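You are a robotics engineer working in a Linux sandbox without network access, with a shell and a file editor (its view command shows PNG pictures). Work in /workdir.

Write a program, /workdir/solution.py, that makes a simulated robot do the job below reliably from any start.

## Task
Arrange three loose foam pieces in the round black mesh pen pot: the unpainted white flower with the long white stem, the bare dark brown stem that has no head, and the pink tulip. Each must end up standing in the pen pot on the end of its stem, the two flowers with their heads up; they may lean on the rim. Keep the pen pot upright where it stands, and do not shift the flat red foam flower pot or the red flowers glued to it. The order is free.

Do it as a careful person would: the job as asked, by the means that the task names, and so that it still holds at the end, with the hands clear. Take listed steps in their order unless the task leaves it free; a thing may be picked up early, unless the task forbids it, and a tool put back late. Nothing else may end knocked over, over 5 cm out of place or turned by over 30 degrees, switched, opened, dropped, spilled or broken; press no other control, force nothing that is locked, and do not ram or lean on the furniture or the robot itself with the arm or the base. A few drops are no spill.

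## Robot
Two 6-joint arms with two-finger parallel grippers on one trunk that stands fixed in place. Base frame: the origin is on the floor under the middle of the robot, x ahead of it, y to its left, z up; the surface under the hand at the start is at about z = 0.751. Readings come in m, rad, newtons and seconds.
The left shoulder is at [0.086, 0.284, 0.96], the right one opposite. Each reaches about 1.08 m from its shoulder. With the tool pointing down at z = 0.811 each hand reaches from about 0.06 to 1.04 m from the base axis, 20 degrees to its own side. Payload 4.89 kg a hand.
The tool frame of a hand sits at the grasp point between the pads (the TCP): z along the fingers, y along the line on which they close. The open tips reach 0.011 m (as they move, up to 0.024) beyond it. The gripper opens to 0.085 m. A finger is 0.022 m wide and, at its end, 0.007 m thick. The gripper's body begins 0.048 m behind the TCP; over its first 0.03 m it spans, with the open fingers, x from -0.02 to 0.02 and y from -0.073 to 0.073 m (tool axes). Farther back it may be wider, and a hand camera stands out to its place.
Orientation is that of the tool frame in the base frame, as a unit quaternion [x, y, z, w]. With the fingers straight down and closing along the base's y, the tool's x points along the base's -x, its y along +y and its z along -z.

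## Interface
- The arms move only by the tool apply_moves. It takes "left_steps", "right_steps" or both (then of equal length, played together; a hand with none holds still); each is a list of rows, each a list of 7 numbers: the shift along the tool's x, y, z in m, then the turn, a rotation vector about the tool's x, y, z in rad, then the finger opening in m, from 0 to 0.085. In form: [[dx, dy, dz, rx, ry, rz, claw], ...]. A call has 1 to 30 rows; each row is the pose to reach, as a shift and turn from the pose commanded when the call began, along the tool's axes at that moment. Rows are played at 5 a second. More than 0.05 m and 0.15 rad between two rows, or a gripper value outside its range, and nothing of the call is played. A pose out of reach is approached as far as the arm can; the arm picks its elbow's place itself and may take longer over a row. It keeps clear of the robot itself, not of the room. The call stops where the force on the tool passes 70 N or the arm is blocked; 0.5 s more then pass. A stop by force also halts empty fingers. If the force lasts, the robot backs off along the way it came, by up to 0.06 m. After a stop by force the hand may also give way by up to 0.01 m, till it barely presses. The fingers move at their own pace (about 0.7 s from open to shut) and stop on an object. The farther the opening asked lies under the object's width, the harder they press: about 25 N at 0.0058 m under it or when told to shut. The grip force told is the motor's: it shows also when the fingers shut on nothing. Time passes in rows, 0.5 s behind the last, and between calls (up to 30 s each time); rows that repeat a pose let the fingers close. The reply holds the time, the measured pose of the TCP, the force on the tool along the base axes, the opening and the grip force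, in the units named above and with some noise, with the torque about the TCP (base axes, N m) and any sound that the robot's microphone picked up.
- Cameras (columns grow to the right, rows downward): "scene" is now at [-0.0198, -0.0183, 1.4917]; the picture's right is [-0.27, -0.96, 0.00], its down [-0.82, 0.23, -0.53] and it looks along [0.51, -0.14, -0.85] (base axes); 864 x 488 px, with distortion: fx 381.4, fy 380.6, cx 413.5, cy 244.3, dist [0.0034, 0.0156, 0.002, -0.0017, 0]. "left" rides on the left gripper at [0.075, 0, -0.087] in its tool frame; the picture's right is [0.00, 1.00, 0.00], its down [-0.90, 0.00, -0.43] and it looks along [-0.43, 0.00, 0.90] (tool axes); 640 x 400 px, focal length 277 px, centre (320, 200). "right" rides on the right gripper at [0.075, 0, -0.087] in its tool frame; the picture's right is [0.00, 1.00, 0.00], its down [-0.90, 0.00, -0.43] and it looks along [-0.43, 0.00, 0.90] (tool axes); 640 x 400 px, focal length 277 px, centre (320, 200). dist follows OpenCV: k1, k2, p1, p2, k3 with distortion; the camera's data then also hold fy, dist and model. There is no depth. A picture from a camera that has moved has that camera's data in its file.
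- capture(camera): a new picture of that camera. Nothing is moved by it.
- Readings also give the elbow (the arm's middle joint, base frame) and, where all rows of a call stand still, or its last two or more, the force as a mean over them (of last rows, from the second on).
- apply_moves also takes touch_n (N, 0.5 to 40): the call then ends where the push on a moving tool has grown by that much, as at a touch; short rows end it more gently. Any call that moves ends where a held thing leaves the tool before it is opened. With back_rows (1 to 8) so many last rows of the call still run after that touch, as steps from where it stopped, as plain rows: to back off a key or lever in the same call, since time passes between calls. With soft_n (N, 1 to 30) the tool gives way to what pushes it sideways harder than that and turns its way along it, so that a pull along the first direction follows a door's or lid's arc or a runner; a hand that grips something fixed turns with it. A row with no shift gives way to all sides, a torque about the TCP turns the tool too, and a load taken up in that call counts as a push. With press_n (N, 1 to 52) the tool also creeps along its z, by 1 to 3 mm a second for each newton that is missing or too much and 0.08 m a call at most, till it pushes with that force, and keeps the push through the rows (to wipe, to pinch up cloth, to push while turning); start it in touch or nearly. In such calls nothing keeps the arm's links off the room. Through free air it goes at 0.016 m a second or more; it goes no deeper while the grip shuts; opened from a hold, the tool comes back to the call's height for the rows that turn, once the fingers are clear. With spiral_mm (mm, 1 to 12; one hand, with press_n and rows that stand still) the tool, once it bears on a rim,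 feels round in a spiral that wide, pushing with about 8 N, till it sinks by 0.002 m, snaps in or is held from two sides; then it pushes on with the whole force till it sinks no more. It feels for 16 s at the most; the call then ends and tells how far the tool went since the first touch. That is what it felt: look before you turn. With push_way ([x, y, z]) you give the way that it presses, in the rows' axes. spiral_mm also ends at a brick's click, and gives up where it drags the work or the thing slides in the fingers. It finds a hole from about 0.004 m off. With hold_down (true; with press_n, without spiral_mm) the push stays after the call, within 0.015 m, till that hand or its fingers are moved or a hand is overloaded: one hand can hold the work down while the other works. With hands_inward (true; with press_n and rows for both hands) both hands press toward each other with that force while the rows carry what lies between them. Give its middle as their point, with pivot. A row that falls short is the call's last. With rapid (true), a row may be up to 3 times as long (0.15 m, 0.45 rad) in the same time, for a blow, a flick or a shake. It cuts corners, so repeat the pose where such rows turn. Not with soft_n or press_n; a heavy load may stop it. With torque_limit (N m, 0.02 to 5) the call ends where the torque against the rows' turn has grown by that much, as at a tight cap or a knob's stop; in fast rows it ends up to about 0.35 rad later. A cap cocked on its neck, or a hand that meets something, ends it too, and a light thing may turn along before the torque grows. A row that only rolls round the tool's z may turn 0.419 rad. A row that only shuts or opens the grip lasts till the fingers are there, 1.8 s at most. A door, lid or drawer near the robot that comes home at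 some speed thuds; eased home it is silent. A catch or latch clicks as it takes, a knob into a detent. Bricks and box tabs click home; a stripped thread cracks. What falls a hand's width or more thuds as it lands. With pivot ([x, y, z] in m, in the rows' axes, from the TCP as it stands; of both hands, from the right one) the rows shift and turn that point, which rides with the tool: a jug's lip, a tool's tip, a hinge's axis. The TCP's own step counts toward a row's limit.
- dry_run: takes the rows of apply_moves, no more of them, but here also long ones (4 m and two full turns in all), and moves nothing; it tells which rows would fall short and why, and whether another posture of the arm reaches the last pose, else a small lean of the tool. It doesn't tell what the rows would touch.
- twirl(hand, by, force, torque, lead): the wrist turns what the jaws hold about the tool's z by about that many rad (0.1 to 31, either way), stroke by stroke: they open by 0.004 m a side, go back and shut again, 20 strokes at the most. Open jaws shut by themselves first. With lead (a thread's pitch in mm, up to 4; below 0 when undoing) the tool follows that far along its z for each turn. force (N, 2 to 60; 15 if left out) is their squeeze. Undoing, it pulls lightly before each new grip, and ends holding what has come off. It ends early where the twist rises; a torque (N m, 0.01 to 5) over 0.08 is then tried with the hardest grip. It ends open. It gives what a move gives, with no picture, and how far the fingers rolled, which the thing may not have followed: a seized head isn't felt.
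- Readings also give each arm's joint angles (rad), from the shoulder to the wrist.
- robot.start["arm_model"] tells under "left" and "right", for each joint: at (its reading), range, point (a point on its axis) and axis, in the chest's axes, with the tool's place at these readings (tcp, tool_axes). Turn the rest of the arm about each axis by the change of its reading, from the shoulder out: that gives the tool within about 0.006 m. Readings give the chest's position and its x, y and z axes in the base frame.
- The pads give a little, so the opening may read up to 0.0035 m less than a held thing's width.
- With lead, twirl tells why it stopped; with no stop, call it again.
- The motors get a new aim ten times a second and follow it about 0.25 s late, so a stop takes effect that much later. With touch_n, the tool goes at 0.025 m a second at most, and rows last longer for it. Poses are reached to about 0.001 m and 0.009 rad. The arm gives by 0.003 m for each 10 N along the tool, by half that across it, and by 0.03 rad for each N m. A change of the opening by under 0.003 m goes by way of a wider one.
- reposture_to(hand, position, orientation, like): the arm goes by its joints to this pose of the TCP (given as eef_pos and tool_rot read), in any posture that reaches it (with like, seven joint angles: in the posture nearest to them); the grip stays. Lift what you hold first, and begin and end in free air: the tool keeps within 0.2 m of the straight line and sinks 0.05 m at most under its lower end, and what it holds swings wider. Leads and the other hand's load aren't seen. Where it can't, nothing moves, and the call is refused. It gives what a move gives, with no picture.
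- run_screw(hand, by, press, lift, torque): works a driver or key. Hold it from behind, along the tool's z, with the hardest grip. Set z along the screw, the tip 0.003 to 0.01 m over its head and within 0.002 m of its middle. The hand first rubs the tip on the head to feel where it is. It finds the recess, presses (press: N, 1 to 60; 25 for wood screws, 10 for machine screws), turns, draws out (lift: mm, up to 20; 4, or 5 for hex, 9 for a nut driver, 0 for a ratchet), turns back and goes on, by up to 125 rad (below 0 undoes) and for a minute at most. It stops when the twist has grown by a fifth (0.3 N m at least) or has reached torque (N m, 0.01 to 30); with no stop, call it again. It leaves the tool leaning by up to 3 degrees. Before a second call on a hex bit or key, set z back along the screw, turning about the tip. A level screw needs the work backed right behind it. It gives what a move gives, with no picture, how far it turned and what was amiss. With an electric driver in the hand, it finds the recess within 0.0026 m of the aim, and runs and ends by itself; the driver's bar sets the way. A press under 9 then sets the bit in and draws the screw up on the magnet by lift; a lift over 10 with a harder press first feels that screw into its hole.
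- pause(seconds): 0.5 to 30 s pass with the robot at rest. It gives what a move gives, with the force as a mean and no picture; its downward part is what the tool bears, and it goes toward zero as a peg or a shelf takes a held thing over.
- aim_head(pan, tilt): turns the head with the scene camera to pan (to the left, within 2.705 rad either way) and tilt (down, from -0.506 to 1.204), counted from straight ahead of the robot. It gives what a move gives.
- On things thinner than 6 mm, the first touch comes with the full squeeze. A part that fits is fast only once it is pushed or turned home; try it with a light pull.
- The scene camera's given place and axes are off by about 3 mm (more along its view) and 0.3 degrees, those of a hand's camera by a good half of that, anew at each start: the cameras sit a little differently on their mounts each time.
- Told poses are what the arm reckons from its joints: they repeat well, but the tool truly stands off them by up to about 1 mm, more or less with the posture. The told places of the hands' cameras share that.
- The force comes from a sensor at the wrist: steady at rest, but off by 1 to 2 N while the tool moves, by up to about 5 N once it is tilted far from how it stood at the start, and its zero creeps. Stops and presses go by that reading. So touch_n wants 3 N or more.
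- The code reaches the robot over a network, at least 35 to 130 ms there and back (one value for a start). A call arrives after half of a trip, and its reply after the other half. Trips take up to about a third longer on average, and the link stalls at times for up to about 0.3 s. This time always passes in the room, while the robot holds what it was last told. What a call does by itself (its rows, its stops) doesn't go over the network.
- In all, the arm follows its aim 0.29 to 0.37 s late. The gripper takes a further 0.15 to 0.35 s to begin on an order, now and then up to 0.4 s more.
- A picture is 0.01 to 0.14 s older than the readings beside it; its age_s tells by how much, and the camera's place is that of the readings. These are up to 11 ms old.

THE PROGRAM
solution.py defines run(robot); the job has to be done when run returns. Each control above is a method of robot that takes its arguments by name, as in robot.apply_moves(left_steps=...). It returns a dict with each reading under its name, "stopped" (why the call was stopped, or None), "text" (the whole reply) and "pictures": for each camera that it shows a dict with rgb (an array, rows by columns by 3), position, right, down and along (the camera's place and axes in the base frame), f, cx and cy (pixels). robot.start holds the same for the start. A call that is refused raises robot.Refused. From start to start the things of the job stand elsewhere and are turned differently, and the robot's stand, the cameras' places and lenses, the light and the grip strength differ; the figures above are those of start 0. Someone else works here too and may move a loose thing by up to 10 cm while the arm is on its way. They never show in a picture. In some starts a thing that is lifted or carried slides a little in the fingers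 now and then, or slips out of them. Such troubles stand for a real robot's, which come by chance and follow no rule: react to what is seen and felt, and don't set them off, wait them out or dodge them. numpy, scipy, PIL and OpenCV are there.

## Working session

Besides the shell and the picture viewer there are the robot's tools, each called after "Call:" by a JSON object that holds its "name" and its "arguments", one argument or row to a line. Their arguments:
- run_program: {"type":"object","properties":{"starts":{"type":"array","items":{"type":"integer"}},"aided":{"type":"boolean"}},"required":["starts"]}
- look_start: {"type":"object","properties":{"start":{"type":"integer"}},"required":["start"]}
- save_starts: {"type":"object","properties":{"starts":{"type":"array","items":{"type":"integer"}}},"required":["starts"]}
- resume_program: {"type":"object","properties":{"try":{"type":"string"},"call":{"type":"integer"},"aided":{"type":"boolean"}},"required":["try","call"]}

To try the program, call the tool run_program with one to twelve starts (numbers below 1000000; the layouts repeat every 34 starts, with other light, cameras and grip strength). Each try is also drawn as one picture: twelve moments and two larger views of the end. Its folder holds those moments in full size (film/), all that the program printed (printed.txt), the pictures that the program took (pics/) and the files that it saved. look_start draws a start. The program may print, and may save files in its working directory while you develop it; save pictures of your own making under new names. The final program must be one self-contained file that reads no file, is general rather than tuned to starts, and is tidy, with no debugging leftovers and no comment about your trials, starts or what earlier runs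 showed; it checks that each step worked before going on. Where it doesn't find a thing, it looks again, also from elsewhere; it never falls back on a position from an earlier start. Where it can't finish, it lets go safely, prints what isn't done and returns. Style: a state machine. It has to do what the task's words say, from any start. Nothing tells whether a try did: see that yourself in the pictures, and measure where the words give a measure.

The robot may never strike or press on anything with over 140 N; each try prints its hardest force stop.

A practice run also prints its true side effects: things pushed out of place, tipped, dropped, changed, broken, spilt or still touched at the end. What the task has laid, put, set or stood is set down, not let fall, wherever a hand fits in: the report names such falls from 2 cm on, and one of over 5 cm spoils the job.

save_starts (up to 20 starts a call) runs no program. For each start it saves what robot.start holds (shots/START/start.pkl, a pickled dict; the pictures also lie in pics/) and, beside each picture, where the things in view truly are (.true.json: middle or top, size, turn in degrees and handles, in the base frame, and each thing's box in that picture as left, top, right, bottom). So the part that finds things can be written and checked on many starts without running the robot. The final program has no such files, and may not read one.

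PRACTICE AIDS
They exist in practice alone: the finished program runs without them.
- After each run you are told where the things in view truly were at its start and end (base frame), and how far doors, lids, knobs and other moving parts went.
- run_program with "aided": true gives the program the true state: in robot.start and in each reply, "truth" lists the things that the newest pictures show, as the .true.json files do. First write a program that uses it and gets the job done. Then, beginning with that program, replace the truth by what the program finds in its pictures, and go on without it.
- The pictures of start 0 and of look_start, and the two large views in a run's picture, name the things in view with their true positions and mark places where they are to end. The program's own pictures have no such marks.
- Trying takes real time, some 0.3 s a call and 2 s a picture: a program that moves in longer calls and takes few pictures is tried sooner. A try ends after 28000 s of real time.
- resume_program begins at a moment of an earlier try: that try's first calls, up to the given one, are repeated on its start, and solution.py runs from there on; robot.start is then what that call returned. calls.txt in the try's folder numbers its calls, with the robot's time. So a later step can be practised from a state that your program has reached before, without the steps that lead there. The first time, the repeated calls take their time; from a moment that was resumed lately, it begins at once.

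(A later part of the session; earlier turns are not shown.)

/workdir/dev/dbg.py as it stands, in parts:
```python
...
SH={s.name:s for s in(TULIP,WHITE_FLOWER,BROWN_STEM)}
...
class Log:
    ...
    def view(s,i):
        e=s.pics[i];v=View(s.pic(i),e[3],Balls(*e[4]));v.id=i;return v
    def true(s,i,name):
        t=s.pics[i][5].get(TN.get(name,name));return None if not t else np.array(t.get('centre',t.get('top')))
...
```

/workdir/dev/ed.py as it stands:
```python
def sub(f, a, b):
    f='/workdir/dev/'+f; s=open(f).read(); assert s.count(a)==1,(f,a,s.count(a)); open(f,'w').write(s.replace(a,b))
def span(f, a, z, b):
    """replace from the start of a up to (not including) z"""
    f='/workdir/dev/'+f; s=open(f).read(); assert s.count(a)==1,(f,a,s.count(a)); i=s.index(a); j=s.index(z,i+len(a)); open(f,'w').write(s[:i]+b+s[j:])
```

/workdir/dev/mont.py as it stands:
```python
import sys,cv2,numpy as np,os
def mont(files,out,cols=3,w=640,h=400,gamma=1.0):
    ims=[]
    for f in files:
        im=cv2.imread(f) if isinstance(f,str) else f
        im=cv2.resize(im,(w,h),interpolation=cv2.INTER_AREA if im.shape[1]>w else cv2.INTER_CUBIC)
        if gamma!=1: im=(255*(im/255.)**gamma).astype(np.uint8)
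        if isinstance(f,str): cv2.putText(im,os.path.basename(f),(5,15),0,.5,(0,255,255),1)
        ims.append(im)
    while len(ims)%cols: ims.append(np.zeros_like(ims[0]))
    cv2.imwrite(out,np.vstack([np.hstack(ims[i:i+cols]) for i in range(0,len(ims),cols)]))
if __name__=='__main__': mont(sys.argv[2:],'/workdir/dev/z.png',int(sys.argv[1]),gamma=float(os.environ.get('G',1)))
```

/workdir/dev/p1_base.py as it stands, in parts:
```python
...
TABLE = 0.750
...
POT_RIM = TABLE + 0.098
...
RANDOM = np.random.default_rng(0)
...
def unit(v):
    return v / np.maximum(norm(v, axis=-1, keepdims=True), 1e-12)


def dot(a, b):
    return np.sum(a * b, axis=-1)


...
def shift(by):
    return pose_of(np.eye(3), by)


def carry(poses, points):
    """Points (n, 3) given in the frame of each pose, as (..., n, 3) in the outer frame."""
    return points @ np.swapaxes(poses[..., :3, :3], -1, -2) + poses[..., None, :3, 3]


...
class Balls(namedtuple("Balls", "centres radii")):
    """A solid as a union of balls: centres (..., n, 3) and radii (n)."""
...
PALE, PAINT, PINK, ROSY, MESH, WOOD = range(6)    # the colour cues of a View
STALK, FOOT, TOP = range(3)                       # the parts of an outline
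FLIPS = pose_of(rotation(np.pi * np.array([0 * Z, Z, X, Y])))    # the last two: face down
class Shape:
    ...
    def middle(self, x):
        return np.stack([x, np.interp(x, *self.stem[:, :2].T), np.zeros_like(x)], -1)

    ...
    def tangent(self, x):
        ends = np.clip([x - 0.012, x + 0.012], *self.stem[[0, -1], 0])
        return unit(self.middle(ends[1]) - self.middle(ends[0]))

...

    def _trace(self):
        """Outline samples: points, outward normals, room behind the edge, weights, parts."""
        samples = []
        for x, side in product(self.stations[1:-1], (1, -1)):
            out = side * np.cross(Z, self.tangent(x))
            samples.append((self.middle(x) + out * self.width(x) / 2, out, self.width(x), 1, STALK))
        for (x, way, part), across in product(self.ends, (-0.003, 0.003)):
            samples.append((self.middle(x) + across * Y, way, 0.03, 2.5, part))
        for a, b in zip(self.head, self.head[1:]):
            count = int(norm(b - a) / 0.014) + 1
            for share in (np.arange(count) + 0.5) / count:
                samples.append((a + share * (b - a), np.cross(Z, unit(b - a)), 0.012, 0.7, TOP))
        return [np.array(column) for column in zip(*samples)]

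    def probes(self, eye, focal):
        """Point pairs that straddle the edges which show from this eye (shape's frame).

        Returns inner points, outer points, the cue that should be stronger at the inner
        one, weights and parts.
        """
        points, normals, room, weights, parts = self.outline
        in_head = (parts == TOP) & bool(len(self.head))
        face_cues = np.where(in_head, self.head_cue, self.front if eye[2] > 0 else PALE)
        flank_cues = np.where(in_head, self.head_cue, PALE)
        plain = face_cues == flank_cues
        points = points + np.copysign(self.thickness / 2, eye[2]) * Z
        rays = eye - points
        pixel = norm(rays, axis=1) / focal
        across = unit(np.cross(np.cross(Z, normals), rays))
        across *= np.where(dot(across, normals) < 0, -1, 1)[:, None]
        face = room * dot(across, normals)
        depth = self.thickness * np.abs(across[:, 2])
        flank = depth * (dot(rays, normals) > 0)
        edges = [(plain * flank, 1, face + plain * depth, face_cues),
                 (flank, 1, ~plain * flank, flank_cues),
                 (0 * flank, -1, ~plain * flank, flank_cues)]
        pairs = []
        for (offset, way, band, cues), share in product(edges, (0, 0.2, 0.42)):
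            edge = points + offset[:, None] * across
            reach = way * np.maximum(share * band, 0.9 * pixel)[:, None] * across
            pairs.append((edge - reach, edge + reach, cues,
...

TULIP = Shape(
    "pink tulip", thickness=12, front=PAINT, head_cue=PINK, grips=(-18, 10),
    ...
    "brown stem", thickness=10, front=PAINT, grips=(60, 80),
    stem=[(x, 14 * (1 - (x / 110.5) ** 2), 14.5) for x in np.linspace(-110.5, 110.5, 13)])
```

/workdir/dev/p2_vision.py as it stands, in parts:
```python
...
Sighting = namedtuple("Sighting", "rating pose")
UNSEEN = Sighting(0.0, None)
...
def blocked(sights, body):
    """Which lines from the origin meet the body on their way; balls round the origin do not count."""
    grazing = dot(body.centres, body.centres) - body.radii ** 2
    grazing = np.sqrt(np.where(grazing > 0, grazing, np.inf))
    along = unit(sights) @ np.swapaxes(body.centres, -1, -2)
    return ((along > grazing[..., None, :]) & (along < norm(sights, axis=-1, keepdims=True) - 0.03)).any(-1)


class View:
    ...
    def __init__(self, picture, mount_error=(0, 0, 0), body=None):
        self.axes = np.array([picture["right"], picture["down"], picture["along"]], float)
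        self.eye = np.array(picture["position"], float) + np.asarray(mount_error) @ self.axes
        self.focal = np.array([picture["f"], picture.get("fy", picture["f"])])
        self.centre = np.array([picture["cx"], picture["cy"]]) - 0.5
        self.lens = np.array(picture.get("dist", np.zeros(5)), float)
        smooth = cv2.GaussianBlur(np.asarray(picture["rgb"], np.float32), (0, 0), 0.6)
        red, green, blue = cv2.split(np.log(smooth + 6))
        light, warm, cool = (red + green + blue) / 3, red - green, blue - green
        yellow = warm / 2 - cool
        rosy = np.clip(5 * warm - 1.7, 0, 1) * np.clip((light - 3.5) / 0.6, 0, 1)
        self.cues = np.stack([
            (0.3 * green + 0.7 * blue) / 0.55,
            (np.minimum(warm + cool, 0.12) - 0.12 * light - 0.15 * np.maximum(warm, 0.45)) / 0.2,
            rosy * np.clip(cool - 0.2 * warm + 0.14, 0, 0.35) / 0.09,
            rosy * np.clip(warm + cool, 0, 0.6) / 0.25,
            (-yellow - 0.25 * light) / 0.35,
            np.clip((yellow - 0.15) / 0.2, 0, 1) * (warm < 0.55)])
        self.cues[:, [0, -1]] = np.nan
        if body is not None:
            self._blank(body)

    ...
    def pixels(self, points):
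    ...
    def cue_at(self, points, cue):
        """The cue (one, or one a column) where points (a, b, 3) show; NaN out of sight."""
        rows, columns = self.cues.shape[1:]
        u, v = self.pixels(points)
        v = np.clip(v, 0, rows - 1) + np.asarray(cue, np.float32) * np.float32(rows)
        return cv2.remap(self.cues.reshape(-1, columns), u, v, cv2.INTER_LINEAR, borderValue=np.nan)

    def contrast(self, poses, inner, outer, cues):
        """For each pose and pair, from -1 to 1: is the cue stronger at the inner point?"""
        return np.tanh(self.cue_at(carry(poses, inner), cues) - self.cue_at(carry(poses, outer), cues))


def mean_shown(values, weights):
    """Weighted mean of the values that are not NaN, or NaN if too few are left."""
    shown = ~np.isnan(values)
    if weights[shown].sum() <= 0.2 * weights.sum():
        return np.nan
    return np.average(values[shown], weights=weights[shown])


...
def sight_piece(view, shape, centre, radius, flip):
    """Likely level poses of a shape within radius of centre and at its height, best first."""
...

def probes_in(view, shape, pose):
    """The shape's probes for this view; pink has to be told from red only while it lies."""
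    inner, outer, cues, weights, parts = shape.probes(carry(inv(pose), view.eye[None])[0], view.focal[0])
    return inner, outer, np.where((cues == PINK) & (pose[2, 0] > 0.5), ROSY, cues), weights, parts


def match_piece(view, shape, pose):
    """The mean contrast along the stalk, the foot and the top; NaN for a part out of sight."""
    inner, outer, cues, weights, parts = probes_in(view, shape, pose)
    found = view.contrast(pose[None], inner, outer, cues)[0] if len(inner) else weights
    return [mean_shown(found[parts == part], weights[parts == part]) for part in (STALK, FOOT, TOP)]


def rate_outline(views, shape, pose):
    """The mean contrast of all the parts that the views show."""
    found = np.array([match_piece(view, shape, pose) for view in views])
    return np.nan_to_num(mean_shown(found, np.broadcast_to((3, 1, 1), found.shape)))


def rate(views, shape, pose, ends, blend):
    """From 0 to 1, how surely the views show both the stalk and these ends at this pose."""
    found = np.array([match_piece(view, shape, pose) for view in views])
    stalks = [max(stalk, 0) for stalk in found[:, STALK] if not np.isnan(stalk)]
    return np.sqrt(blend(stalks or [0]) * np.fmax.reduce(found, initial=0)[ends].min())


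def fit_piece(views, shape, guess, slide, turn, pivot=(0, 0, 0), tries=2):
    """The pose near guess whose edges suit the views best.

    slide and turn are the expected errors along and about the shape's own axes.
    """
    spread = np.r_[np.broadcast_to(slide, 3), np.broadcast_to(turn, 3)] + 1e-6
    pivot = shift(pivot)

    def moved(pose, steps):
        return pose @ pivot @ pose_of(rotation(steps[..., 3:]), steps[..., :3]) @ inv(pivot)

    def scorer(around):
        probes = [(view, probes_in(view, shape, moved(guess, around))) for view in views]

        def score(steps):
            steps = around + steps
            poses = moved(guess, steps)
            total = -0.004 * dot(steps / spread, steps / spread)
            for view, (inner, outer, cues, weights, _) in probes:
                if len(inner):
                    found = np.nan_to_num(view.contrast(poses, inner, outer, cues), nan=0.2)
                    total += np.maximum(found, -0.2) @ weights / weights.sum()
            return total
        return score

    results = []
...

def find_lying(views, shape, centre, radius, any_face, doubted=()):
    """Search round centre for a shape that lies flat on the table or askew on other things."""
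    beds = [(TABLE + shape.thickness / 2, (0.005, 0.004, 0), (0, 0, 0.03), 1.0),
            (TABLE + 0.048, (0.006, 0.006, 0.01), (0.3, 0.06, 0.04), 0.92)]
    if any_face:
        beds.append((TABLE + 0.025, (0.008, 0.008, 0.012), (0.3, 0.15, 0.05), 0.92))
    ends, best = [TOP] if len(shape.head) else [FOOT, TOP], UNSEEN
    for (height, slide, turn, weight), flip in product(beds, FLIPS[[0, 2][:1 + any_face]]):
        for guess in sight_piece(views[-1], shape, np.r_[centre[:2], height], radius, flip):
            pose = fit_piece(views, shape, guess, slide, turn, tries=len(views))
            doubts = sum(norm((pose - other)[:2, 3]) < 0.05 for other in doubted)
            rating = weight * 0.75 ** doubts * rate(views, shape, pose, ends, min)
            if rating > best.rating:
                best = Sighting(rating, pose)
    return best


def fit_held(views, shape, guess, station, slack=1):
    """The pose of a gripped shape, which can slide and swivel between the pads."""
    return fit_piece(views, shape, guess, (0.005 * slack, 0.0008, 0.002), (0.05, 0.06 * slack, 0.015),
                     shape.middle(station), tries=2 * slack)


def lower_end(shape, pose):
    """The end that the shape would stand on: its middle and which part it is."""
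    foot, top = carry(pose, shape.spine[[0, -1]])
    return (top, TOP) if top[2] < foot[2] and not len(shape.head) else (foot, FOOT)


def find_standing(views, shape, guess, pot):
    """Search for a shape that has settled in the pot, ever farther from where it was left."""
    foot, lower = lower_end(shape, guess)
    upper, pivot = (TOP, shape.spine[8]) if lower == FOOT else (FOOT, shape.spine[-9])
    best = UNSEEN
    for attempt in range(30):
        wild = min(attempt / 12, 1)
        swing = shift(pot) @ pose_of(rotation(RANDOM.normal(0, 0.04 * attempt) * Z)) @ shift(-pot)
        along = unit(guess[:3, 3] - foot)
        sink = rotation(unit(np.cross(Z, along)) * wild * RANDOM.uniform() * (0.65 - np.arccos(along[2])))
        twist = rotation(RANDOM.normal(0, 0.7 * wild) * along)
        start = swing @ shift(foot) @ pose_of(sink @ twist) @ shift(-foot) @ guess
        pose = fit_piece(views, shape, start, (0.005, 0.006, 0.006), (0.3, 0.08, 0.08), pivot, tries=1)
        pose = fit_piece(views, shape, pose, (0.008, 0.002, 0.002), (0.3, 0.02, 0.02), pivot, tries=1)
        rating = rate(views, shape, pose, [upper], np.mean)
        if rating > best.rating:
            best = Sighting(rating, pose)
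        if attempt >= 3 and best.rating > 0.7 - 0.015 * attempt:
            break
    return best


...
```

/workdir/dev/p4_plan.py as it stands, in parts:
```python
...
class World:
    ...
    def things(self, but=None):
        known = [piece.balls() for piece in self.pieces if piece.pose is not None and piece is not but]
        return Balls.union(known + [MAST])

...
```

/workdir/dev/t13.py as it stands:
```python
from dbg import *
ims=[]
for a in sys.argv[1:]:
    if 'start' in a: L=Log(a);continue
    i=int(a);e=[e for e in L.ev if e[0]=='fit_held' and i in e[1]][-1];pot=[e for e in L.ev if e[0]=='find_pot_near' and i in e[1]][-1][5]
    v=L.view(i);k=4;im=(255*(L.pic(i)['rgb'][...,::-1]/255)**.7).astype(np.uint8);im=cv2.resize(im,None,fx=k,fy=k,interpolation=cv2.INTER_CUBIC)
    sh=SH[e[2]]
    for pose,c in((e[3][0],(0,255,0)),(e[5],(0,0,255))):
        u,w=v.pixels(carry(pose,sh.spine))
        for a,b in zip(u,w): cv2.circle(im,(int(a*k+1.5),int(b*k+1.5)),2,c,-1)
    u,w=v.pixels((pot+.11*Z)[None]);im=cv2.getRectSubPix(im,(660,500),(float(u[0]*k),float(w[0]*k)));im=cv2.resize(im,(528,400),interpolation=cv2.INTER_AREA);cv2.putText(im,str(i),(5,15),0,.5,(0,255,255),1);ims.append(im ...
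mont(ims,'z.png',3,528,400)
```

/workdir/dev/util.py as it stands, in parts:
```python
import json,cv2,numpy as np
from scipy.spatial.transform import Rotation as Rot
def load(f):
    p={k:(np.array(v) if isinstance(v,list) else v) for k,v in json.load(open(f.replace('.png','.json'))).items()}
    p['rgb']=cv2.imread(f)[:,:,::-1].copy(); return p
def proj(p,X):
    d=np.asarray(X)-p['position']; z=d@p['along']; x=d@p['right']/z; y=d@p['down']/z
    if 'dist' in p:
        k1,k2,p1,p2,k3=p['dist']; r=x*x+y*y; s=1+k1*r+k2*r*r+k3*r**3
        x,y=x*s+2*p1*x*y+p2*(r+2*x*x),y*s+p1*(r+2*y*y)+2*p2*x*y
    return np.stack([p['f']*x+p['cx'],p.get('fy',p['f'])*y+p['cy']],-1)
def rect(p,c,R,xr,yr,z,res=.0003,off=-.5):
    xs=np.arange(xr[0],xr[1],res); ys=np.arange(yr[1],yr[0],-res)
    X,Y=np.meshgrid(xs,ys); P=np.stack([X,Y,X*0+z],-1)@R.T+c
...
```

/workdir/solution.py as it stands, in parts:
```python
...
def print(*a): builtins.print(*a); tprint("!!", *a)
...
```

View /workdir/runs/008_start11/film/04_273s.png

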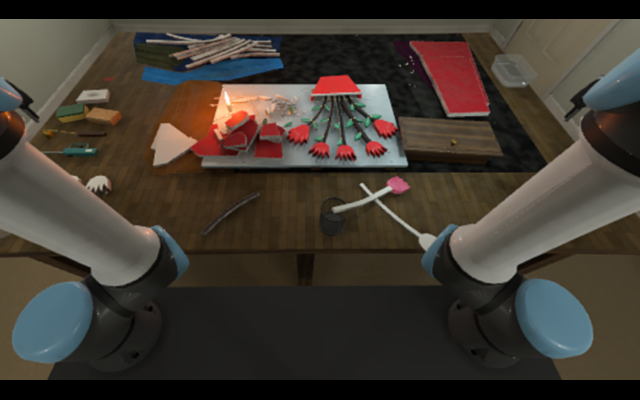

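```bash
cd /workdir/dev; python3 - <<'EOF'
from ed import *
sub('p1_base.py','STALK, FOOT, TOP = range(3)                       # the parts of an outline',
 'FOOT, TOP, STALK, WEAKEST = range(4)              # the parts of an outline; see match_piece')
span('p1_base.py','    def _trace(self):','TULIP = Shape','''    def _trace(self):
        """Outline samples: points, outward normals, room behind the edge, weights, parts.

        Each side of the stalk is four stretches, which are numbered from STALK on.
        """
        samples, stations = [], self.stations[1:-1]
        for (index, x), side in product(enumerate(stations), (0, 1)):
            out = (-1) ** side * np.cross(Z, self.tangent(x))
            stretch = STALK + 4 * side + 4 * index // len(stations)
            samples.append((self.middle(x) + out * self.width(x) / 2, out, self.width(x), 1, stretch))
        for a, b in zip(self.head, self.head[1:]):
            count = int(norm(b - a) / 0.014) + 1
            for share in (np.arange(count) + 0.5) / count:
                samples.append((a + share * (b - a), np.cross(Z, unit(b - a)), 0.012, 0.7, TOP))
        return [np.array(column) for column in zip(*samples)]

    def probes(self, eye, focal):
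        """Point pairs that straddle the edges which show from this eye (shape's frame).

        Returns inner points, outer points, the cue that should be stronger at the inner
        one, weights and parts. A face that is only a pixel or two wide counts less.
        """
        face_cue = self.front if eye[2] > 0 else PALE
        groups = [*self._side_probes(eye, focal, face_cue), *self._end_probes(eye, focal, face_cue)]
        edges, reaches, cues, bands, weights, parts = (np.concatenate(column) for column in zip(*groups))
        weights = weights * np.clip(bands * focal / norm(eye - edges, axis=1) / 3 - 0.4, 0, 1)
        return [column[weights > 0] for column in (edges - reaches, edges + reaches, cues, weights, parts)]

    def _side_probes(self, eye, focal, face_cue):
        points, normals, room, weights, parts = self.outline
        face_cues, flank_cues = (np.where(parts == TOP, self.head_cue, cue) for cue in (face_cue, PALE))
        plain = face_cues == flank_cues
        points = points + np.copysign(self.thickness / 2, eye[2]) * Z
        rays = eye - points
        across = unit(np.cross(np.cross(Z, normals), rays))
        across *= np.where(dot(across, normals) < 0, -1, 1)[:, None]
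        face = room * dot(across, normals)
        depth = self.thickness * np.abs(across[:, 2])
        flank = depth * (dot(rays, normals) > 0)
        edges = [(plain * flank, 1, face + plain * depth, face_cues),
                 (flank, 1, ~plain * flank, flank_cues),
                 (0 * flank, -1, ~plain * flank, flank_cues)]
        for (offset, way, band, cues), share in product(edges, (0, 0.2, 0.42)):
            reach = way * np.maximum(share * band, 0.9 * norm(rays, axis=1) / focal)
            yield points + offset[:, None] * across, reach[:, None] * across, cues, band, weights, parts

    def _end_probes(self, eye, focal, face_cue):
        for x, way, part in self.ends:
            ray, width = eye - self.middle(x), self.width(x)
            aside = unit(ray - dot(ray, way) * way)
            faces = [(Z * self.thickness / 2, width, face_cue),
                     (np.cross(Z, way) * width / 2, self.thickness, PALE)]
            for (out, breadth, cue), reach in product(faces, (1.2 * norm(ray) / focal, 0.004, 0.01)):
                facing = dot(aside, unit(out))
                far_edge = cue == PALE and dot(ray, way) > 0
                edge = self.middle(x) + np.sign(-facing if far_edge else facing) * out
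                yield [edge], [reach * way], [cue], [breadth * abs(facing)], [4], [part]


''')
sub('p1_base.py','(x / 110.5) ** 2), 14.5) for x in np.linspace(-110.5, 110.5, 13)','(x / 110) ** 2), 14.5) for x in np.linspace(-110, 110, 13)')
span('p2_vision.py','def probes_in(','def fit_piece','''def probes_in(view, shape, pose):
    """The shape's probes for this view.

    Once it is upright, pink need not be told from red, and what is down in the pot shows badly.
    """
    inner, outer, cues, weights, parts = shape.probes(carry(inv(pose), view.eye[None])[0], view.focal[0])
    if abs(pose[2, 0]) > 0.6:
        cues = np.where(cues == PINK, ROSY, cues)
        weights = weights * np.where(carry(pose, inner)[:, 2] < POT_RIM, 0.2, 1)
    return inner, outer, cues, weights, parts


def match_piece(view, shape, pose):
    """The mean contrast at the foot, the top, the stalk and its weakest half; NaN out of sight."""
    inner, outer, cues, weights, parts = probes_in(view, shape, pose)
    found = view.contrast(pose[None], inner, outer, cues)[0] if len(inner) else weights
    foot, top, *stretches = (mean_shown(found[parts == n], weights[parts == n]) for n in range(STALK + 8))
    stretches = sorted(value for value in stretches if not np.isnan(value))
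    weakest = np.mean(stretches[:len(stretches) // 2]) if len(stretches) > 2 else np.nan
    return np.array([foot, top, mean_shown(found[parts >= STALK], weights[parts >= STALK]), weakest])


def matches(views, shape, pose):
    """match_piece for each view, with no contrast counting below zero."""
    return np.maximum([match_piece(view, shape, pose) for view in views], 0)


def rate_lying(views, shape, pose):
    """From 0 to 1, how surely all views show the whole stalk, and one the head or both ends."""
    found = matches(views, shape, pose)
    foot, top = np.fmax.reduce(found, initial=0)[[FOOT, TOP]]
    stalk = np.nan_to_num(np.fmin.reduce(found[:, WEAKEST]))
    if shape.front == PALE or pose[2, 2] < 0:
        stalk **= 2    # bare foam stands out far more than paint
    return np.sqrt(stalk * (top if len(shape.head) else min(foot, top)))


def rate_upright(views, shape, pose, end):
    """From 0 to 1, how well the views show the stalk on average, and the best of them this end."""
    found = matches(views, shape, pose)
    stalk = np.nan_to_num(mean_shown(found[:, STALK], np.ones(len(views))))
    return np.sqrt(stalk * np.fmax.reduce(found[:, end], initial=0))


def agreement(view, poses, probes):
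    """For each pose, the weighted mean contrast of the probes."""
    inner, outer, cues, weights, _ = probes
    if not len(inner):
        return np.zeros(len(poses))
    found = np.nan_to_num(view.contrast(poses, inner, outer, cues), nan=0.2)
    return np.maximum(found, -0.2) @ weights / weights.sum()


def rate_fit(views, shape, pose):
    return np.mean([agreement(view, pose[None], probes_in(view, shape, pose)) for view in views])


''')
span('p2_vision.py','            total = -0.004','        return score\n','''            return (sum(agreement(view, poses, pairs) for view, pairs in probes)
                    - 0.004 * dot(steps / spread, steps / spread))
''')
span('p2_vision.py','def find_lying(','def fit_held','''def find_lying(views, shape, centre, radius, any_face, rivals, doubted=()):
    """Search round centre for a shape that lies flat on the table or askew on other things.

    Rivals are solids that it must not be mistaken for; doubted poses have misled before.
    """
    beds = [(TABLE + shape.thickness / 2, (0.005, 0.004, 0), (0, 0, 0.03), 1.0),
            (TABLE + 0.048, (0.006, 0.006, 0.01), (0.3, 0.06, 0.04), 0.92)]
    if any_face:
        beds.append((TABLE + 0.025, (0.008, 0.008, 0.012), (0.3, 0.15, 0.05), 0.92))
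    best, eye = UNSEEN, views[-1].eye
    rivals = Balls(rivals.centres - eye, rivals.radii + 0.005)
    for (height, slide, turn, weight), flip in product(beds, FLIPS[[0, 2][:1 + any_face]]):
        for guess in sight_piece(views[-1], shape, np.r_[centre[:2], height], radius, flip):
            pose = fit_piece(views, shape, guess, slide, turn, tries=len(views))
            doubts = sum(norm((pose - other)[:2, 3]) < 0.05 for other in doubted)
            rating = weight * 0.75 ** doubts * rate_lying(views, shape, pose)
            if rating > best.rating and blocked(2 * (carry(pose, shape.spine) - eye), rivals).mean() < 0.6:
                best = Sighting(rating, pose)
    return best


''')
sub('p2_vision.py','rate(views, shape, pose, [upper], np.mean)','rate_upright(views, shape, pose, upper)')
EOF
cat > t16.py <<'EOF'
from dbg import *
E={}
for d in sys.argv[1:]:
    L=Log(d);seen=set();line=''
    for e in L.ev:
        if e[0]!='fit_held' or tuple(e[1]) in seen: continue
        seen.add(tuple(e[1]));V=[L.view(i) for i in e[1]];sh=SH[e[2]];g,st=e[3][:2];tr=L.true(e[1][-1],e[2])
        p=max((fit_held(V,sh,g,st,k) for k in(1,4)),key=lambda q:rate_fit(V,sh,q))
        if len(V)==3: line+=f'\n{d} {e[2][:5]} '
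        f=lambda x:','.join(str(round(a*1000)) for a in x)
        line+=f" | {e[1][0]}: {f(lower_end(sh,p)[0]-lower_end(sh,g)[0])} g{rate_fit(V[:1],sh,g):.2f}>{rate_fit(V[:1],sh,p):.2f} e{f(p[:3,3]-tr)}"
        E.setdefault(len(V),[]).append((p[2,3]-tr[2],e[5][2,3]-tr[2]))
    print(line,end='')
print({k:(np.mean(v,0)*1000,np.std(v,0)*1000) for k,v in E.items()})
EOF
(python3 t16.py 008_start{2,12} > o1.txt & python3 t16.py 008_start{6,31,35,19} > o2.txt; wait; cat o1.txt o2.txt)
```

```text
008_start2 brown  | 28: -1,21,4 g0.26>0.49 e5,0,-1 | 33: -3,-3,2 g0.48>0.54 e3,1,-3 | 36: 15,84,18 g0.19>0.63 e-5,-6,-12
008_start2 brown  | 42: 44,89,57 g0.21>0.31 e3,-8,18 | 47: 1,-1,-3 g0.56>0.60 e3,0,-2 | 50: 1,0,1 g0.74>0.77 e5,2,2
008_start2 pink   | 81: -6,-12,6 g0.23>0.34 e-1,2,0 | 86: -7,-7,-4 g0.48>0.51 e-1,2,-9 | 89: -4,-5,-5 g0.48>0.50 e-1,3,-9
008_start2 white  | 118: 8,-10,-4 g0.16>0.47 e1,-1,-4 | 123: -2,8,-6 g0.16>0.21 e1,2,-15
008_start2 white  | 128: 0,3,5 g0.46>0.51 e0,1,-4 | 133: 0,1,9 g0.23>0.33 e0,1,0
008_start2 white  | 138: -1,-2,1 g0.45>0.50 e1,1,-7 | 143: -3,8,-19 g0.18>0.26 e2,2,-26
008_start2 white  | 148: 0,2,9 g0.50>0.54 e0,0,0 | 153: -7,40,11 g0.21>0.26 e0,6,-3 | 156: 0,1,2 g0.24>0.25 e1,1,-8
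008_start12 brown  | 26: -2,-13,2 g0.21>0.40 e4,-1,0 | 31: -2,1,0 g0.58>0.65 e5,0,-2 | 34: 1,2,-9 g0.61>0.66 e5,0,-10
008_start12 pink   | 65: -5,-9,-2 g0.31>0.48 e-1,1,2 | 70: 4,6,-7 g0.26>0.30 e-1,-3,-6 | 73: -1,-1,2 g0.29>0.32 e-1,1,3
008_start12 white  | 102: 11,9,-1 g0.18>0.45 e1,-1,1 | 107: 3,3,-8 g0.25>0.30 e0,-3,-5 | 110: 1,0,3 g0.28>0.33 e-1,-1,6
008_start12 white  | 116: 1,-1,-9 g0.43>0.43 e0,-4,-6 | 121: 1,2,-9 g0.25>0.30 e1,-4,-8 | 124: 1,3,2 g0.26>0.30 e0,-2,3
008_start12 white  | 130: -1,0,0 g0.41>0.43 e0,-5,1 | 135: 3,5,-9 g0.22>0.27 e1,-6,-16 | 138: 5,5,-7 g0.26>0.29 e1,-4,-14
008_start12 white  | 144: 0,-1,7 g0.34>0.37 e0,-5,0 | 149: 0,0,-9 g0.25>0.31 e1,-7,-18 | 152: 1,-1,1 g0.28>0.34 e0,-6,-7
008_start12 white  | 158: 0,-1,8 g0.29>0.33 e-1,-9,-1 | 163: 2,2,-18 g0.29>0.32 e1,-10,-17 | 166: 1,3,0 g0.24>0.29 e-1,-7,1
008_start12 white  | 195: -1,0,2 g0.38>0.41 e0,-2,-2 | 200: 2,2,4 g0.32>0.35 e0,-1,2 | 203: 1,1,-2 g0.32>0.34 e2,-3,-4
008_start12 white  | 209: 0,2,-8 g0.38>0.37 e1,-3,-9 | 214: 2,2,-5 g0.29>0.35 e4,-4,-15 | 217: 4,2,4 g0.31>0.31 e2,-4,-7
008_start12 white  | 223: -1,0,13 g0.39>0.46 e0,-4,-1 | 228: 1,3,4 g0.24>0.31 e0,-5,0 | 231: 1,3,-1 g0.28>0.34 e1,-4,-5
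008_start12 white  | 237: 0,1,3 g0.38>0.41 e0,-5,-2 | 242: 3,1,8 g0.42>0.46 e1,-3,1 | 245: 2,1,0 g0.43>0.52 e1,-2,-8{3: (array([-0.895, -4.967]), array([5.487, 4.792])), 2: (array([-6.44 , -3.321]), array([7.199, 7.477]))}

008_start6 brown  | 26: -5,6,-5 g0.36>0.46 e3,1,-6 | 31: 3,5,-2 g0.40>0.47 e4,4,-13 | 34: -1,1,0 g0.50>0.51 e3,1,-10
008_start6 pink   | 64: -2,-6,-2 g0.29>0.39 e1,7,-2 | 69: -2,-5,2 g0.35>0.41 e1,8,-5 | 72: 7,38,5 g0.31>0.37 e-1,-2,-5
008_start6 pink   | 78: -3,-3,2 g0.30>0.36 e0,3,-2 | 83: 3,12,0 g0.30>0.36 e1,5,-2
008_start6 pink   | 88: 0,3,0 g0.49>0.47 e0,3,-1 | 93: 1,-1,-6 g0.32>0.37 e0,2,-10 | 96: 0,-1,-4 g0.43>0.52 e1,1,-8
008_start6 white  | 124: 8,-2,-1 g0.19>0.33 e1,-2,0 | 129: -10,-15,-16 g0.38>0.41 e-1,-5,-16
008_start6 white  | 134: 0,1,1 g0.35>0.35 e0,-2,1 | 139: 1,1,2 g0.40>0.39 e0,-2,3 | 142: 0,1,-8 g0.37>0.42 e0,-1,-6
008_start31 white  | 33: -7,-1,0 g0.24>0.37 e0,0,2 | 38: 3,4,-9 g0.42>0.46 e-1,1,-6
008_start31 white  | 43: 0,0,-1 g0.40>0.40 e1,-3,1 | 48: 1,1,-3 g0.44>0.47 e1,-2,-1 | 51: 2,2,-9 g0.46>0.50 e-1,-1,-7
008_start31 pink   | 99: -1,-3,4 g0.30>0.36 e0,-3,3 | 104: 10,13,-13 g0.34>0.41 e-2,-4,-10
008_start31 pink   | 109: 1,-1,0 g0.42>0.39 e3,0,2 | 114: 2,-1,-1 g0.39>0.42 e2,-1,2 | 117: 0,2,-6 g0.41>0.44 e1,-2,-3
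008_start35 brown  | 26: 2,0,-2 g0.41>0.46 e-3,2,-2 | 31: 2,-2,4 g0.48>0.47 e-3,1,1 | 34: 0,-1,-2 g0.63>0.64 e-3,2,-4
008_start35 pink   | 67: -5,-32,2 g0.29>0.44 e-1,1,2 | 72: -3,-2,-8 g0.23>0.29 e-1,-1,-4 | 75: 1,-6,-16 g0.26>0.44 e0,1,-11
008_start35 white  | 104: 12,-13,-1 g0.23>0.29 e2,-4,0 | 109: 0,0,4 g0.36>0.39 e2,-5,2 | 112: 1,2,-16 g0.39>0.46 e3,-4,-19
008_start19 pink   | 29: -1,2,-1 g0.34>0.40 e-2,4,2 | 34: -1,-3,-3 g0.47>0.48 e-2,6,-2 | 37: -2,-2,-2 g0.45>0.48 e-1,3,-1
008_start19 white  | 88: 9,-3,1 g0.21>0.33 e-1,1,0 | 93: -1,-4,4 g0.44>0.52 e-1,2,-6 | 96: -1,-2,-2 g0.44>0.51 e0,-1,-12
008_start19 brown  | 126: 0,1,0 g0.39>0.45 e3,2,-1 | 131: 1,0,-1 g0.42>0.41 e3,2,-2 | 134: 2,-2,2 g0.55>0.58 e4,-1,1{3: (array([-0.186, -1.054]), array([2.356, 3.944])), 2: (array([-5.509, -3.195]), array([5.478, 5.279]))}
```

```bash
cd /workdir/dev; python3 - <<'EOF'
from ed import *
span('p2_vision.py','def agreement(','def fit_piece','''def agreement(view, shape, near):
    """A function that gives the summed contrast for poses, over the probes that show at this one."""
    inner, outer, cues, weights, _ = probes_in(view, shape, near)
    shown = np.isfinite(view.contrast(near[None], inner, outer, cues)[0])
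    pairs, weights = (inner[shown], outer[shown], cues[shown]), weights[shown] / weights.sum()
    return lambda poses: np.maximum(np.nan_to_num(view.contrast(poses, *pairs), nan=0.3), -0.2) @ weights


def rate_fit(views, shape, pose):
    """The mean contrast of all the parts that the views show."""
    found = matches(views, shape, pose)
    return np.nan_to_num(mean_shown(found, np.broadcast_to((1, 1, 4, 0), found.shape)))


''')
span('p2_vision.py','        probes = [(view, probes_in','        return score\n','''        judges = [agreement(view, shape, moved(guess, around)) for view in views]

        def score(steps):
            steps = around + steps
            poses = moved(guess, steps)
            return sum(judge(poses) for judge in judges) - 0.004 * dot(steps / spread, steps / spread)
''')
sub('p2_vision.py','found = view.contrast(pose[None], inner, outer, cues)[0] if len(inner) else weights','found = view.contrast(pose[None], inner, outer, cues)[0]')
sub('p2_vision.py','''        return np.tanh(self.cue_at(carry(poses, inner)''','''        if not len(inner):
            return np.zeros((len(poses), 0))
        return np.tanh(self.cue_at(carry(poses, inner)''')
EOF
sed -i 's/g{rate_fit(V\[:1\],sh,g):.2f}>{rate_fit(V\[:1\],sh,p):.2f}/g{match_piece(V[0],sh,g)[STALK]*100:.0f}>{match_piece(V[0],sh,p)[STALK]*100:.0f}/' t16.py
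(python3 t16.py 008_start{2,12} > o1.txt & python3 t16.py 008_start{6,31,35,19} > o2.txt; wait; cat o1.txt o2.txt | cut -c10-)
```

```text
2 brown  | 28: -1,21,4 g33>60 e5,0,-1 | 33: -3,-3,1 g76>77 e2,1,-4 | 36: 15,82,18 g10>93 e-5,-6,-12
2 brown  | 42: 49,98,51 g15>40 e4,-4,8 | 47: 1,-1,-3 g79>85 e3,0,-2 | 50: 1,-1,1 g92>93 e5,2,2
2 pink   | 81: -6,-12,6 g21>42 e-1,2,0 | 86: -3,-4,1 g95>94 e-2,2,-3 | 89: -1,-1,4 g88>89 e-1,2,-1
2 white  | 118: 8,-8,2 g-1>91 e0,-1,2 | 123: 7,-24,-1 g6>9 e3,-5,-10
2 white  | 128: 0,3,0 g78>89 e1,2,-10 | 133: 0,0,9 g23>31 e0,1,0
2 white  | 138: -1,-2,1 g89>92 e1,1,-7 | 143: -3,7,-19 g14>19 e2,2,-26
2 white  | 148: 0,-1,3 g86>88 e1,1,-6 | 153: -1,1,-20 g19>22 e3,1,-30 | 156: 1,1,2 g30>31 e1,1,-8
12 brown  | 26: -2,-12,2 g19>68 e4,-1,0 | 31: -2,1,-1 g77>86 e5,1,-2 | 34: 1,7,1 g91>87 e6,1,-1
12 pink   | 65: -5,-9,-2 g39>75 e-1,0,2 | 70: 3,4,-8 g32>33 e-1,-1,-7 | 73: -1,-2,1 g39>50 e0,2,2
12 white  | 102: 11,9,-1 g2>63 e1,-1,0 | 107: 3,3,-8 g28>29 e0,-3,-5 | 110: 3,1,-10 g39>49 e1,-2,-7
12 white  | 116: 1,-1,-9 g59>65 e0,-5,-7 | 121: 1,2,-9 g32>32 e2,-4,-8 | 124: 1,3,2 g33>42 e0,-2,3
12 white  | 130: -1,-1,-2 g58>66 e1,-5,-1 | 135: 2,3,-12 g19>17 e1,-6,-18 | 138: 5,6,-16 g35>42 e2,-4,-23
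12 white  | 144: 0,0,-10 g47>46 e1,-6,-17 | 149: 1,0,-9 g39>38 e1,-7,-18 | 152: 1,0,0 g38>50 e0,-6,-9
12 white  | 158: 0,-1,8 g39>37 e0,-9,-1 | 163: 2,3,-17 g34>34 e1,-8,-16 | 166: 0,0,-6 g32>45 e0,-7,-5
12 white  | 195: -1,0,2 g50>56 e1,-2,-2 | 200: 3,4,-8 g44>46 e1,-1,-10 | 203: 1,2,-2 g47>50 e2,-3,-4
12 white  | 209: -1,0,-13 g62>58 e1,-3,-14 | 214: 2,2,-5 g44>43 e4,-4,-15 | 217: 2,0,1 g42>43 e2,-4,-10
12 white  | 223: -1,-1,11 g56>70 e0,-5,-2 | 228: 3,4,-14 g22>32 e2,-5,-18 | 231: 0,1,-2 g42>51 e1,-4,-6
12 white  | 237: 0,1,3 g49>56 e1,-5,-1 | 242: 3,1,8 g66>66 e1,-3,1 | 245: 2,0,0 g72>80 e1,-2,-8{3: (array([-3.093, -4.967]), array([5.896, 4.792])), 2: (array([-8.413, -3.321]), array([8.188, 7.477]))}

6 brown  | 26: -5,6,-5 g43>62 e3,1,-6 | 31: 2,4,-3 g55>55 e4,4,-14 | 34: -1,1,1 g73>73 e3,1,-10
6 pink   | 64: -2,-6,-2 g29>45 e1,8,-2 | 69: -2,-5,2 g66>71 e1,8,-5 | 72: -1,7,2 g50>65 e1,3,-2
6 pink   | 78: -3,-3,2 g30>39 e0,3,-2 | 83: 3,12,0 g59>66 e1,5,-1
6 pink   | 88: 0,3,0 g82>80 e0,3,-1 | 93: 1,-1,-6 g34>35 e0,1,-10 | 96: 2,1,-4 g49>63 e1,1,-8
6 white  | 124: 9,-2,-1 g5>32 e1,-2,0 | 129: -6,-8,-8 g86>85 e-1,-3,-8
6 white  | 134: 0,0,1 g38>40 e0,-1,1 | 139: 1,1,1 g78>77 e0,-1,3 | 142: 0,1,-8 g61>72 e0,-1,-6
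31 white  | 33: -7,0,0 g22>54 e0,-1,1 | 38: 3,4,-9 g56>63 e-1,0,-6
31 white  | 43: 0,0,-1 g72>69 e0,-2,1 | 48: 1,1,-3 g60>65 e1,-2,-1 | 51: 1,0,-8 g78>87 e-1,-1,-6
31 pink   | 99: -1,-2,4 g41>65 e0,-2,2 | 104: 4,4,-4 g49>67 e-1,-2,-1
31 pink   | 109: 1,-1,0 g67>59 e3,0,3 | 114: 1,-2,-1 g72>79 e3,-1,2 | 117: 2,-2,3 g73>81 e0,-2,6
35 brown  | 26: 2,-1,-1 g43>53 e-3,3,-2 | 31: 2,-2,3 g79>82 e-2,2,1 | 34: 0,-1,-2 g85>87 e-3,1,-3
35 pink   | 67: -5,-32,3 g41>70 e-1,2,3 | 72: -1,-3,-10 g13>22 e-1,-1,-6 | 75: -1,-5,-5 g24>50 e-1,1,-1
35 white  | 104: 12,-13,-1 g22>23 e2,-4,-1 | 109: 1,0,4 g47>44 e1,-4,1 | 112: 0,2,-6 g75>81 e1,-3,-9
19 pink   | 29: -1,2,-1 g39>50 e-2,4,2 | 34: -1,-3,-2 g88>88 e-2,5,-1 | 37: -2,-4,0 g90>93 e-1,2,1
19 white  | 88: 9,-3,1 g22>43 e0,1,0 | 93: -1,-5,3 g85>91 e-1,2,-7 | 96: -1,-4,-2 g73>88 e0,-1,-12
19 brown  | 126: 0,1,0 g42>49 e3,2,-1 | 131: 1,0,0 g57>55 e3,2,-1 | 134: 2,-2,2 g67>71 e4,-1,1{3: (array([-0.22 , -1.054]), array([2.233, 3.944])), 2: (array([-3.772, -3.195]), array([4.707, 5.279]))}
```

```bash
cd /workdir/dev; sed -i 's/k=4;im/k=2;im/; s/a\*k+1.5/a*k+.5/; s/b\*k+1.5/b*k+.5/; s/pot+.11\*Z/pot+.16*Z/' t13.py; python3 t13.py 008_start2 123 008_start12 144 008_start35 72 104 008_start6 124 008_start19 88 && cp z.png z2.png
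```

```text
(no output)
```

View /workdir/dev/z2.png

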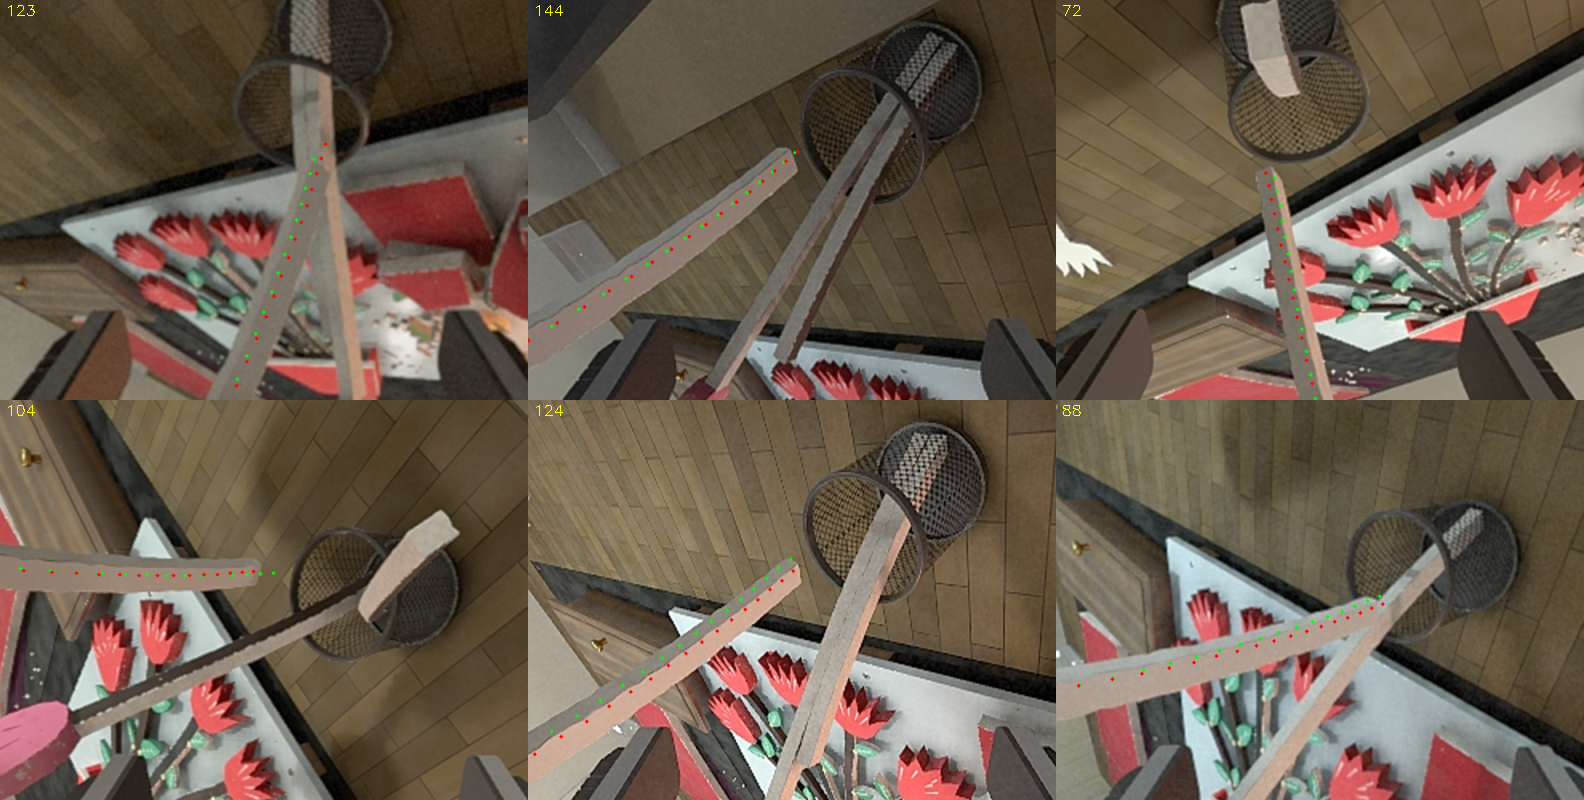

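```bash
cd /workdir/dev; python3 - <<'EOF'
from ed import *
sub('p2_vision.py','''        red, green, blue = cv2.split(np.log(smooth + 6))
''','''        self.colours = np.log(smooth + 6)
        red, green, blue = cv2.split(self.colours)
''')
span('p2_vision.py','    def contrast(self','def mean_shown','''    def contrast(self, poses, inner, outer, cues, any_edge=False):
        """For each pose and pair, from -1 to 1: is the cue stronger at the inner point?

        With any_edge, a step from an even colour to any other colour counts nearly as much.
        """
        if not len(inner):
            return np.zeros((len(poses), 0))
        found = np.tanh(self.cue_at(carry(poses, inner), cues) - self.cue_at(carry(poses, outer), cues))
        if not any_edge:
            return found
        deeper = inner + 0.002 * unit(inner - outer)
        here, there, within = (cv2.remap(self.colours, *self.pixels(carry(poses, points)), cv2.INTER_LINEAR)
                               for points in (inner, outer, deeper))
        step = norm(here - there, axis=-1) - EK * norm(here - within, axis=-1)
        return np.maximum(found, EA * np.tanh(step / ES))

import os
EA, ES, EK = map(float, os.environ.get("EDGE", "0.8 0.35 1").split())

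''')
span('p2_vision.py','def probes_in(','def matches(','''def probes_in(view, shape, pose):
    """The shape's probes for this view, and whether it is upright.

    Upright it is shaded and has anything behind it, pink need not be told from red, and what
    is down in the pot shows badly.
    """
    inner, outer, cues, weights, parts = shape.probes(carry(inv(pose), view.eye[None])[0], view.focal[0])
    upright = abs(pose[2, 0]) > 0.6
    if upright:
        cues = np.where(cues == PINK, ROSY, cues)
        weights = weights * np.where(carry(pose, inner)[:, 2] < POT_RIM, 0.2, 1)
    return inner, outer, cues, weights, parts, upright


def match_piece(view, shape, pose):
    """The mean contrast at the foot, the top, the stalk and its weakest half; NaN out of sight."""
    inner, outer, cues, weights, parts, upright = probes_in(view, shape, pose)
    found = view.contrast(pose[None], inner, outer, cues, upright)[0]
    foot, top, *stretches = (mean_shown(found[parts == n], weights[parts == n]) for n in range(STALK + 8))
    stretches = sorted(value for value in stretches if not np.isnan(value))
    weakest = np.mean(stretches[:len(stretches) // 2]) if len(stretches) > 2 else np.nan
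    return np.array([foot, top, mean_shown(found[parts >= STALK], weights[parts >= STALK]), weakest])


''')
span('p2_vision.py','    inner, outer, cues, weights, _ = probes_in(view, shape, near)','    return lambda','''    inner, outer, cues, weights, _, upright = probes_in(view, shape, near)
    shown = np.isfinite(view.contrast(near[None], inner, outer, cues)[0])
    pairs, weights = (inner[shown], outer[shown], cues[shown], upright), weights[shown] / weights.sum()
''')
EOF
cat > t17.py <<'EOF'
from dbg import *
E={2:[],3:[]};G=[]
for d in ['008_start%d'%i for i in(2,12,6,31,35,19)]:
    L=Log(d);seen=set();n=0
    for e in L.ev:
        if e[0]!='fit_held' or tuple(e[1]) in seen or (d=='008_start2' and e[1][0] in(36,42)) or (d=='008_start12' and e[1][0]>160): continue
        seen.add(tuple(e[1]));V=[L.view(i) for i in e[1]];sh=SH[e[2]];g,st=e[3][:2];tr=L.true(e[1][-1],e[2])
        g=shift((tr[2]-g[2,3]+RANDOM.normal(0,.003))*Z)@g
        if lower_end(sh,g)[0][2]<POT_RIM: continue
        p=max((fit_held(V,sh,g,st,k) for k in(1,4)),key=lambda q:rate_fit(V,sh,q))
        E[len(V)].append((abs(p[2,3]-tr[2]),norm((lower_end(sh,p)[0]-lower_end(sh,g)[0])[:2])))
        G.append([match_piece(V[0],sh,q)[STALK] for q in(p,shift(.03*unit(np.cross(Z,V[0].eye-p[:3,3])))@p)])
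print(os.environ.get('EDGE'),{k:(np.percentile(v,[50,80,100],0).T*1000).round(1).tolist() for k,v in E.items()},np.nanpercentile(G,[0,10,50,90,100],0).T.round(2).tolist())
EOF
for p in "0 .35 1|0.8 0.35 1" "0.9 0.25 1|0.8 0.25 2" "0.7 0.5 0.5|1 0.3 1.5"; do EDGE="${p%|*}" python3 t17.py & EDGE="${p#*|}" python3 t17.py; wait; done
```

```text
0 .35 1 {2: [[2.6, 10.7, 26.1], [2.9, 5.5, 12.3]], 3: [[1.7, 2.9, 7.6], [3.0, 12.0, 31.7]]} [[0.24, 0.4, 0.63, 0.89, 0.95], [0.01, 0.06, 0.11, 0.17, 0.24]]
0.8 0.35 1 {2: [[1.6, 6.1, 18.4], [2.5, 4.2, 11.8]], 3: [[1.2, 2.5, 7.1], [2.9, 12.0, 32.8]]} [[0.48, 0.59, 0.7, 0.9, 0.94], [0.11, 0.16, 0.22, 0.3, 0.39]]
0.8 0.25 2 {2: [[1.8, 5.7, 18.3], [2.2, 3.8, 12.8]], 3: [[1.5, 2.7, 6.9], [2.8, 12.4, 32.9]]} [[0.47, 0.59, 0.71, 0.9, 0.94], [0.09, 0.13, 0.19, 0.26, 0.35]]
0.9 0.25 1 {2: [[1.3, 4.1, 17.4], [2.3, 3.6, 25.0]], 3: [[1.0, 2.5, 6.7], [2.8, 12.0, 32.9]]} [[0.59, 0.67, 0.76, 0.92, 0.95], [0.15, 0.2, 0.28, 0.38, 0.46]]
1 0.3 1.5 {2: [[1.9, 4.7, 17.3], [2.5, 3.4, 12.4]], 3: [[1.2, 2.4, 6.7], [2.8, 12.1, 32.9]]} [[0.58, 0.67, 0.78, 0.96, 0.99], [0.12, 0.17, 0.25, 0.33, 0.43]]
0.7 0.5 0.5 {2: [[2.4, 9.8, 18.8], [2.2, 4.4, 12.1]], 3: [[1.4, 2.8, 7.9], [3.9, 11.9, 32.5]]} [[0.42, 0.51, 0.68, 0.9, 0.94], [0.1, 0.14, 0.21, 0.29, 0.39]]
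```

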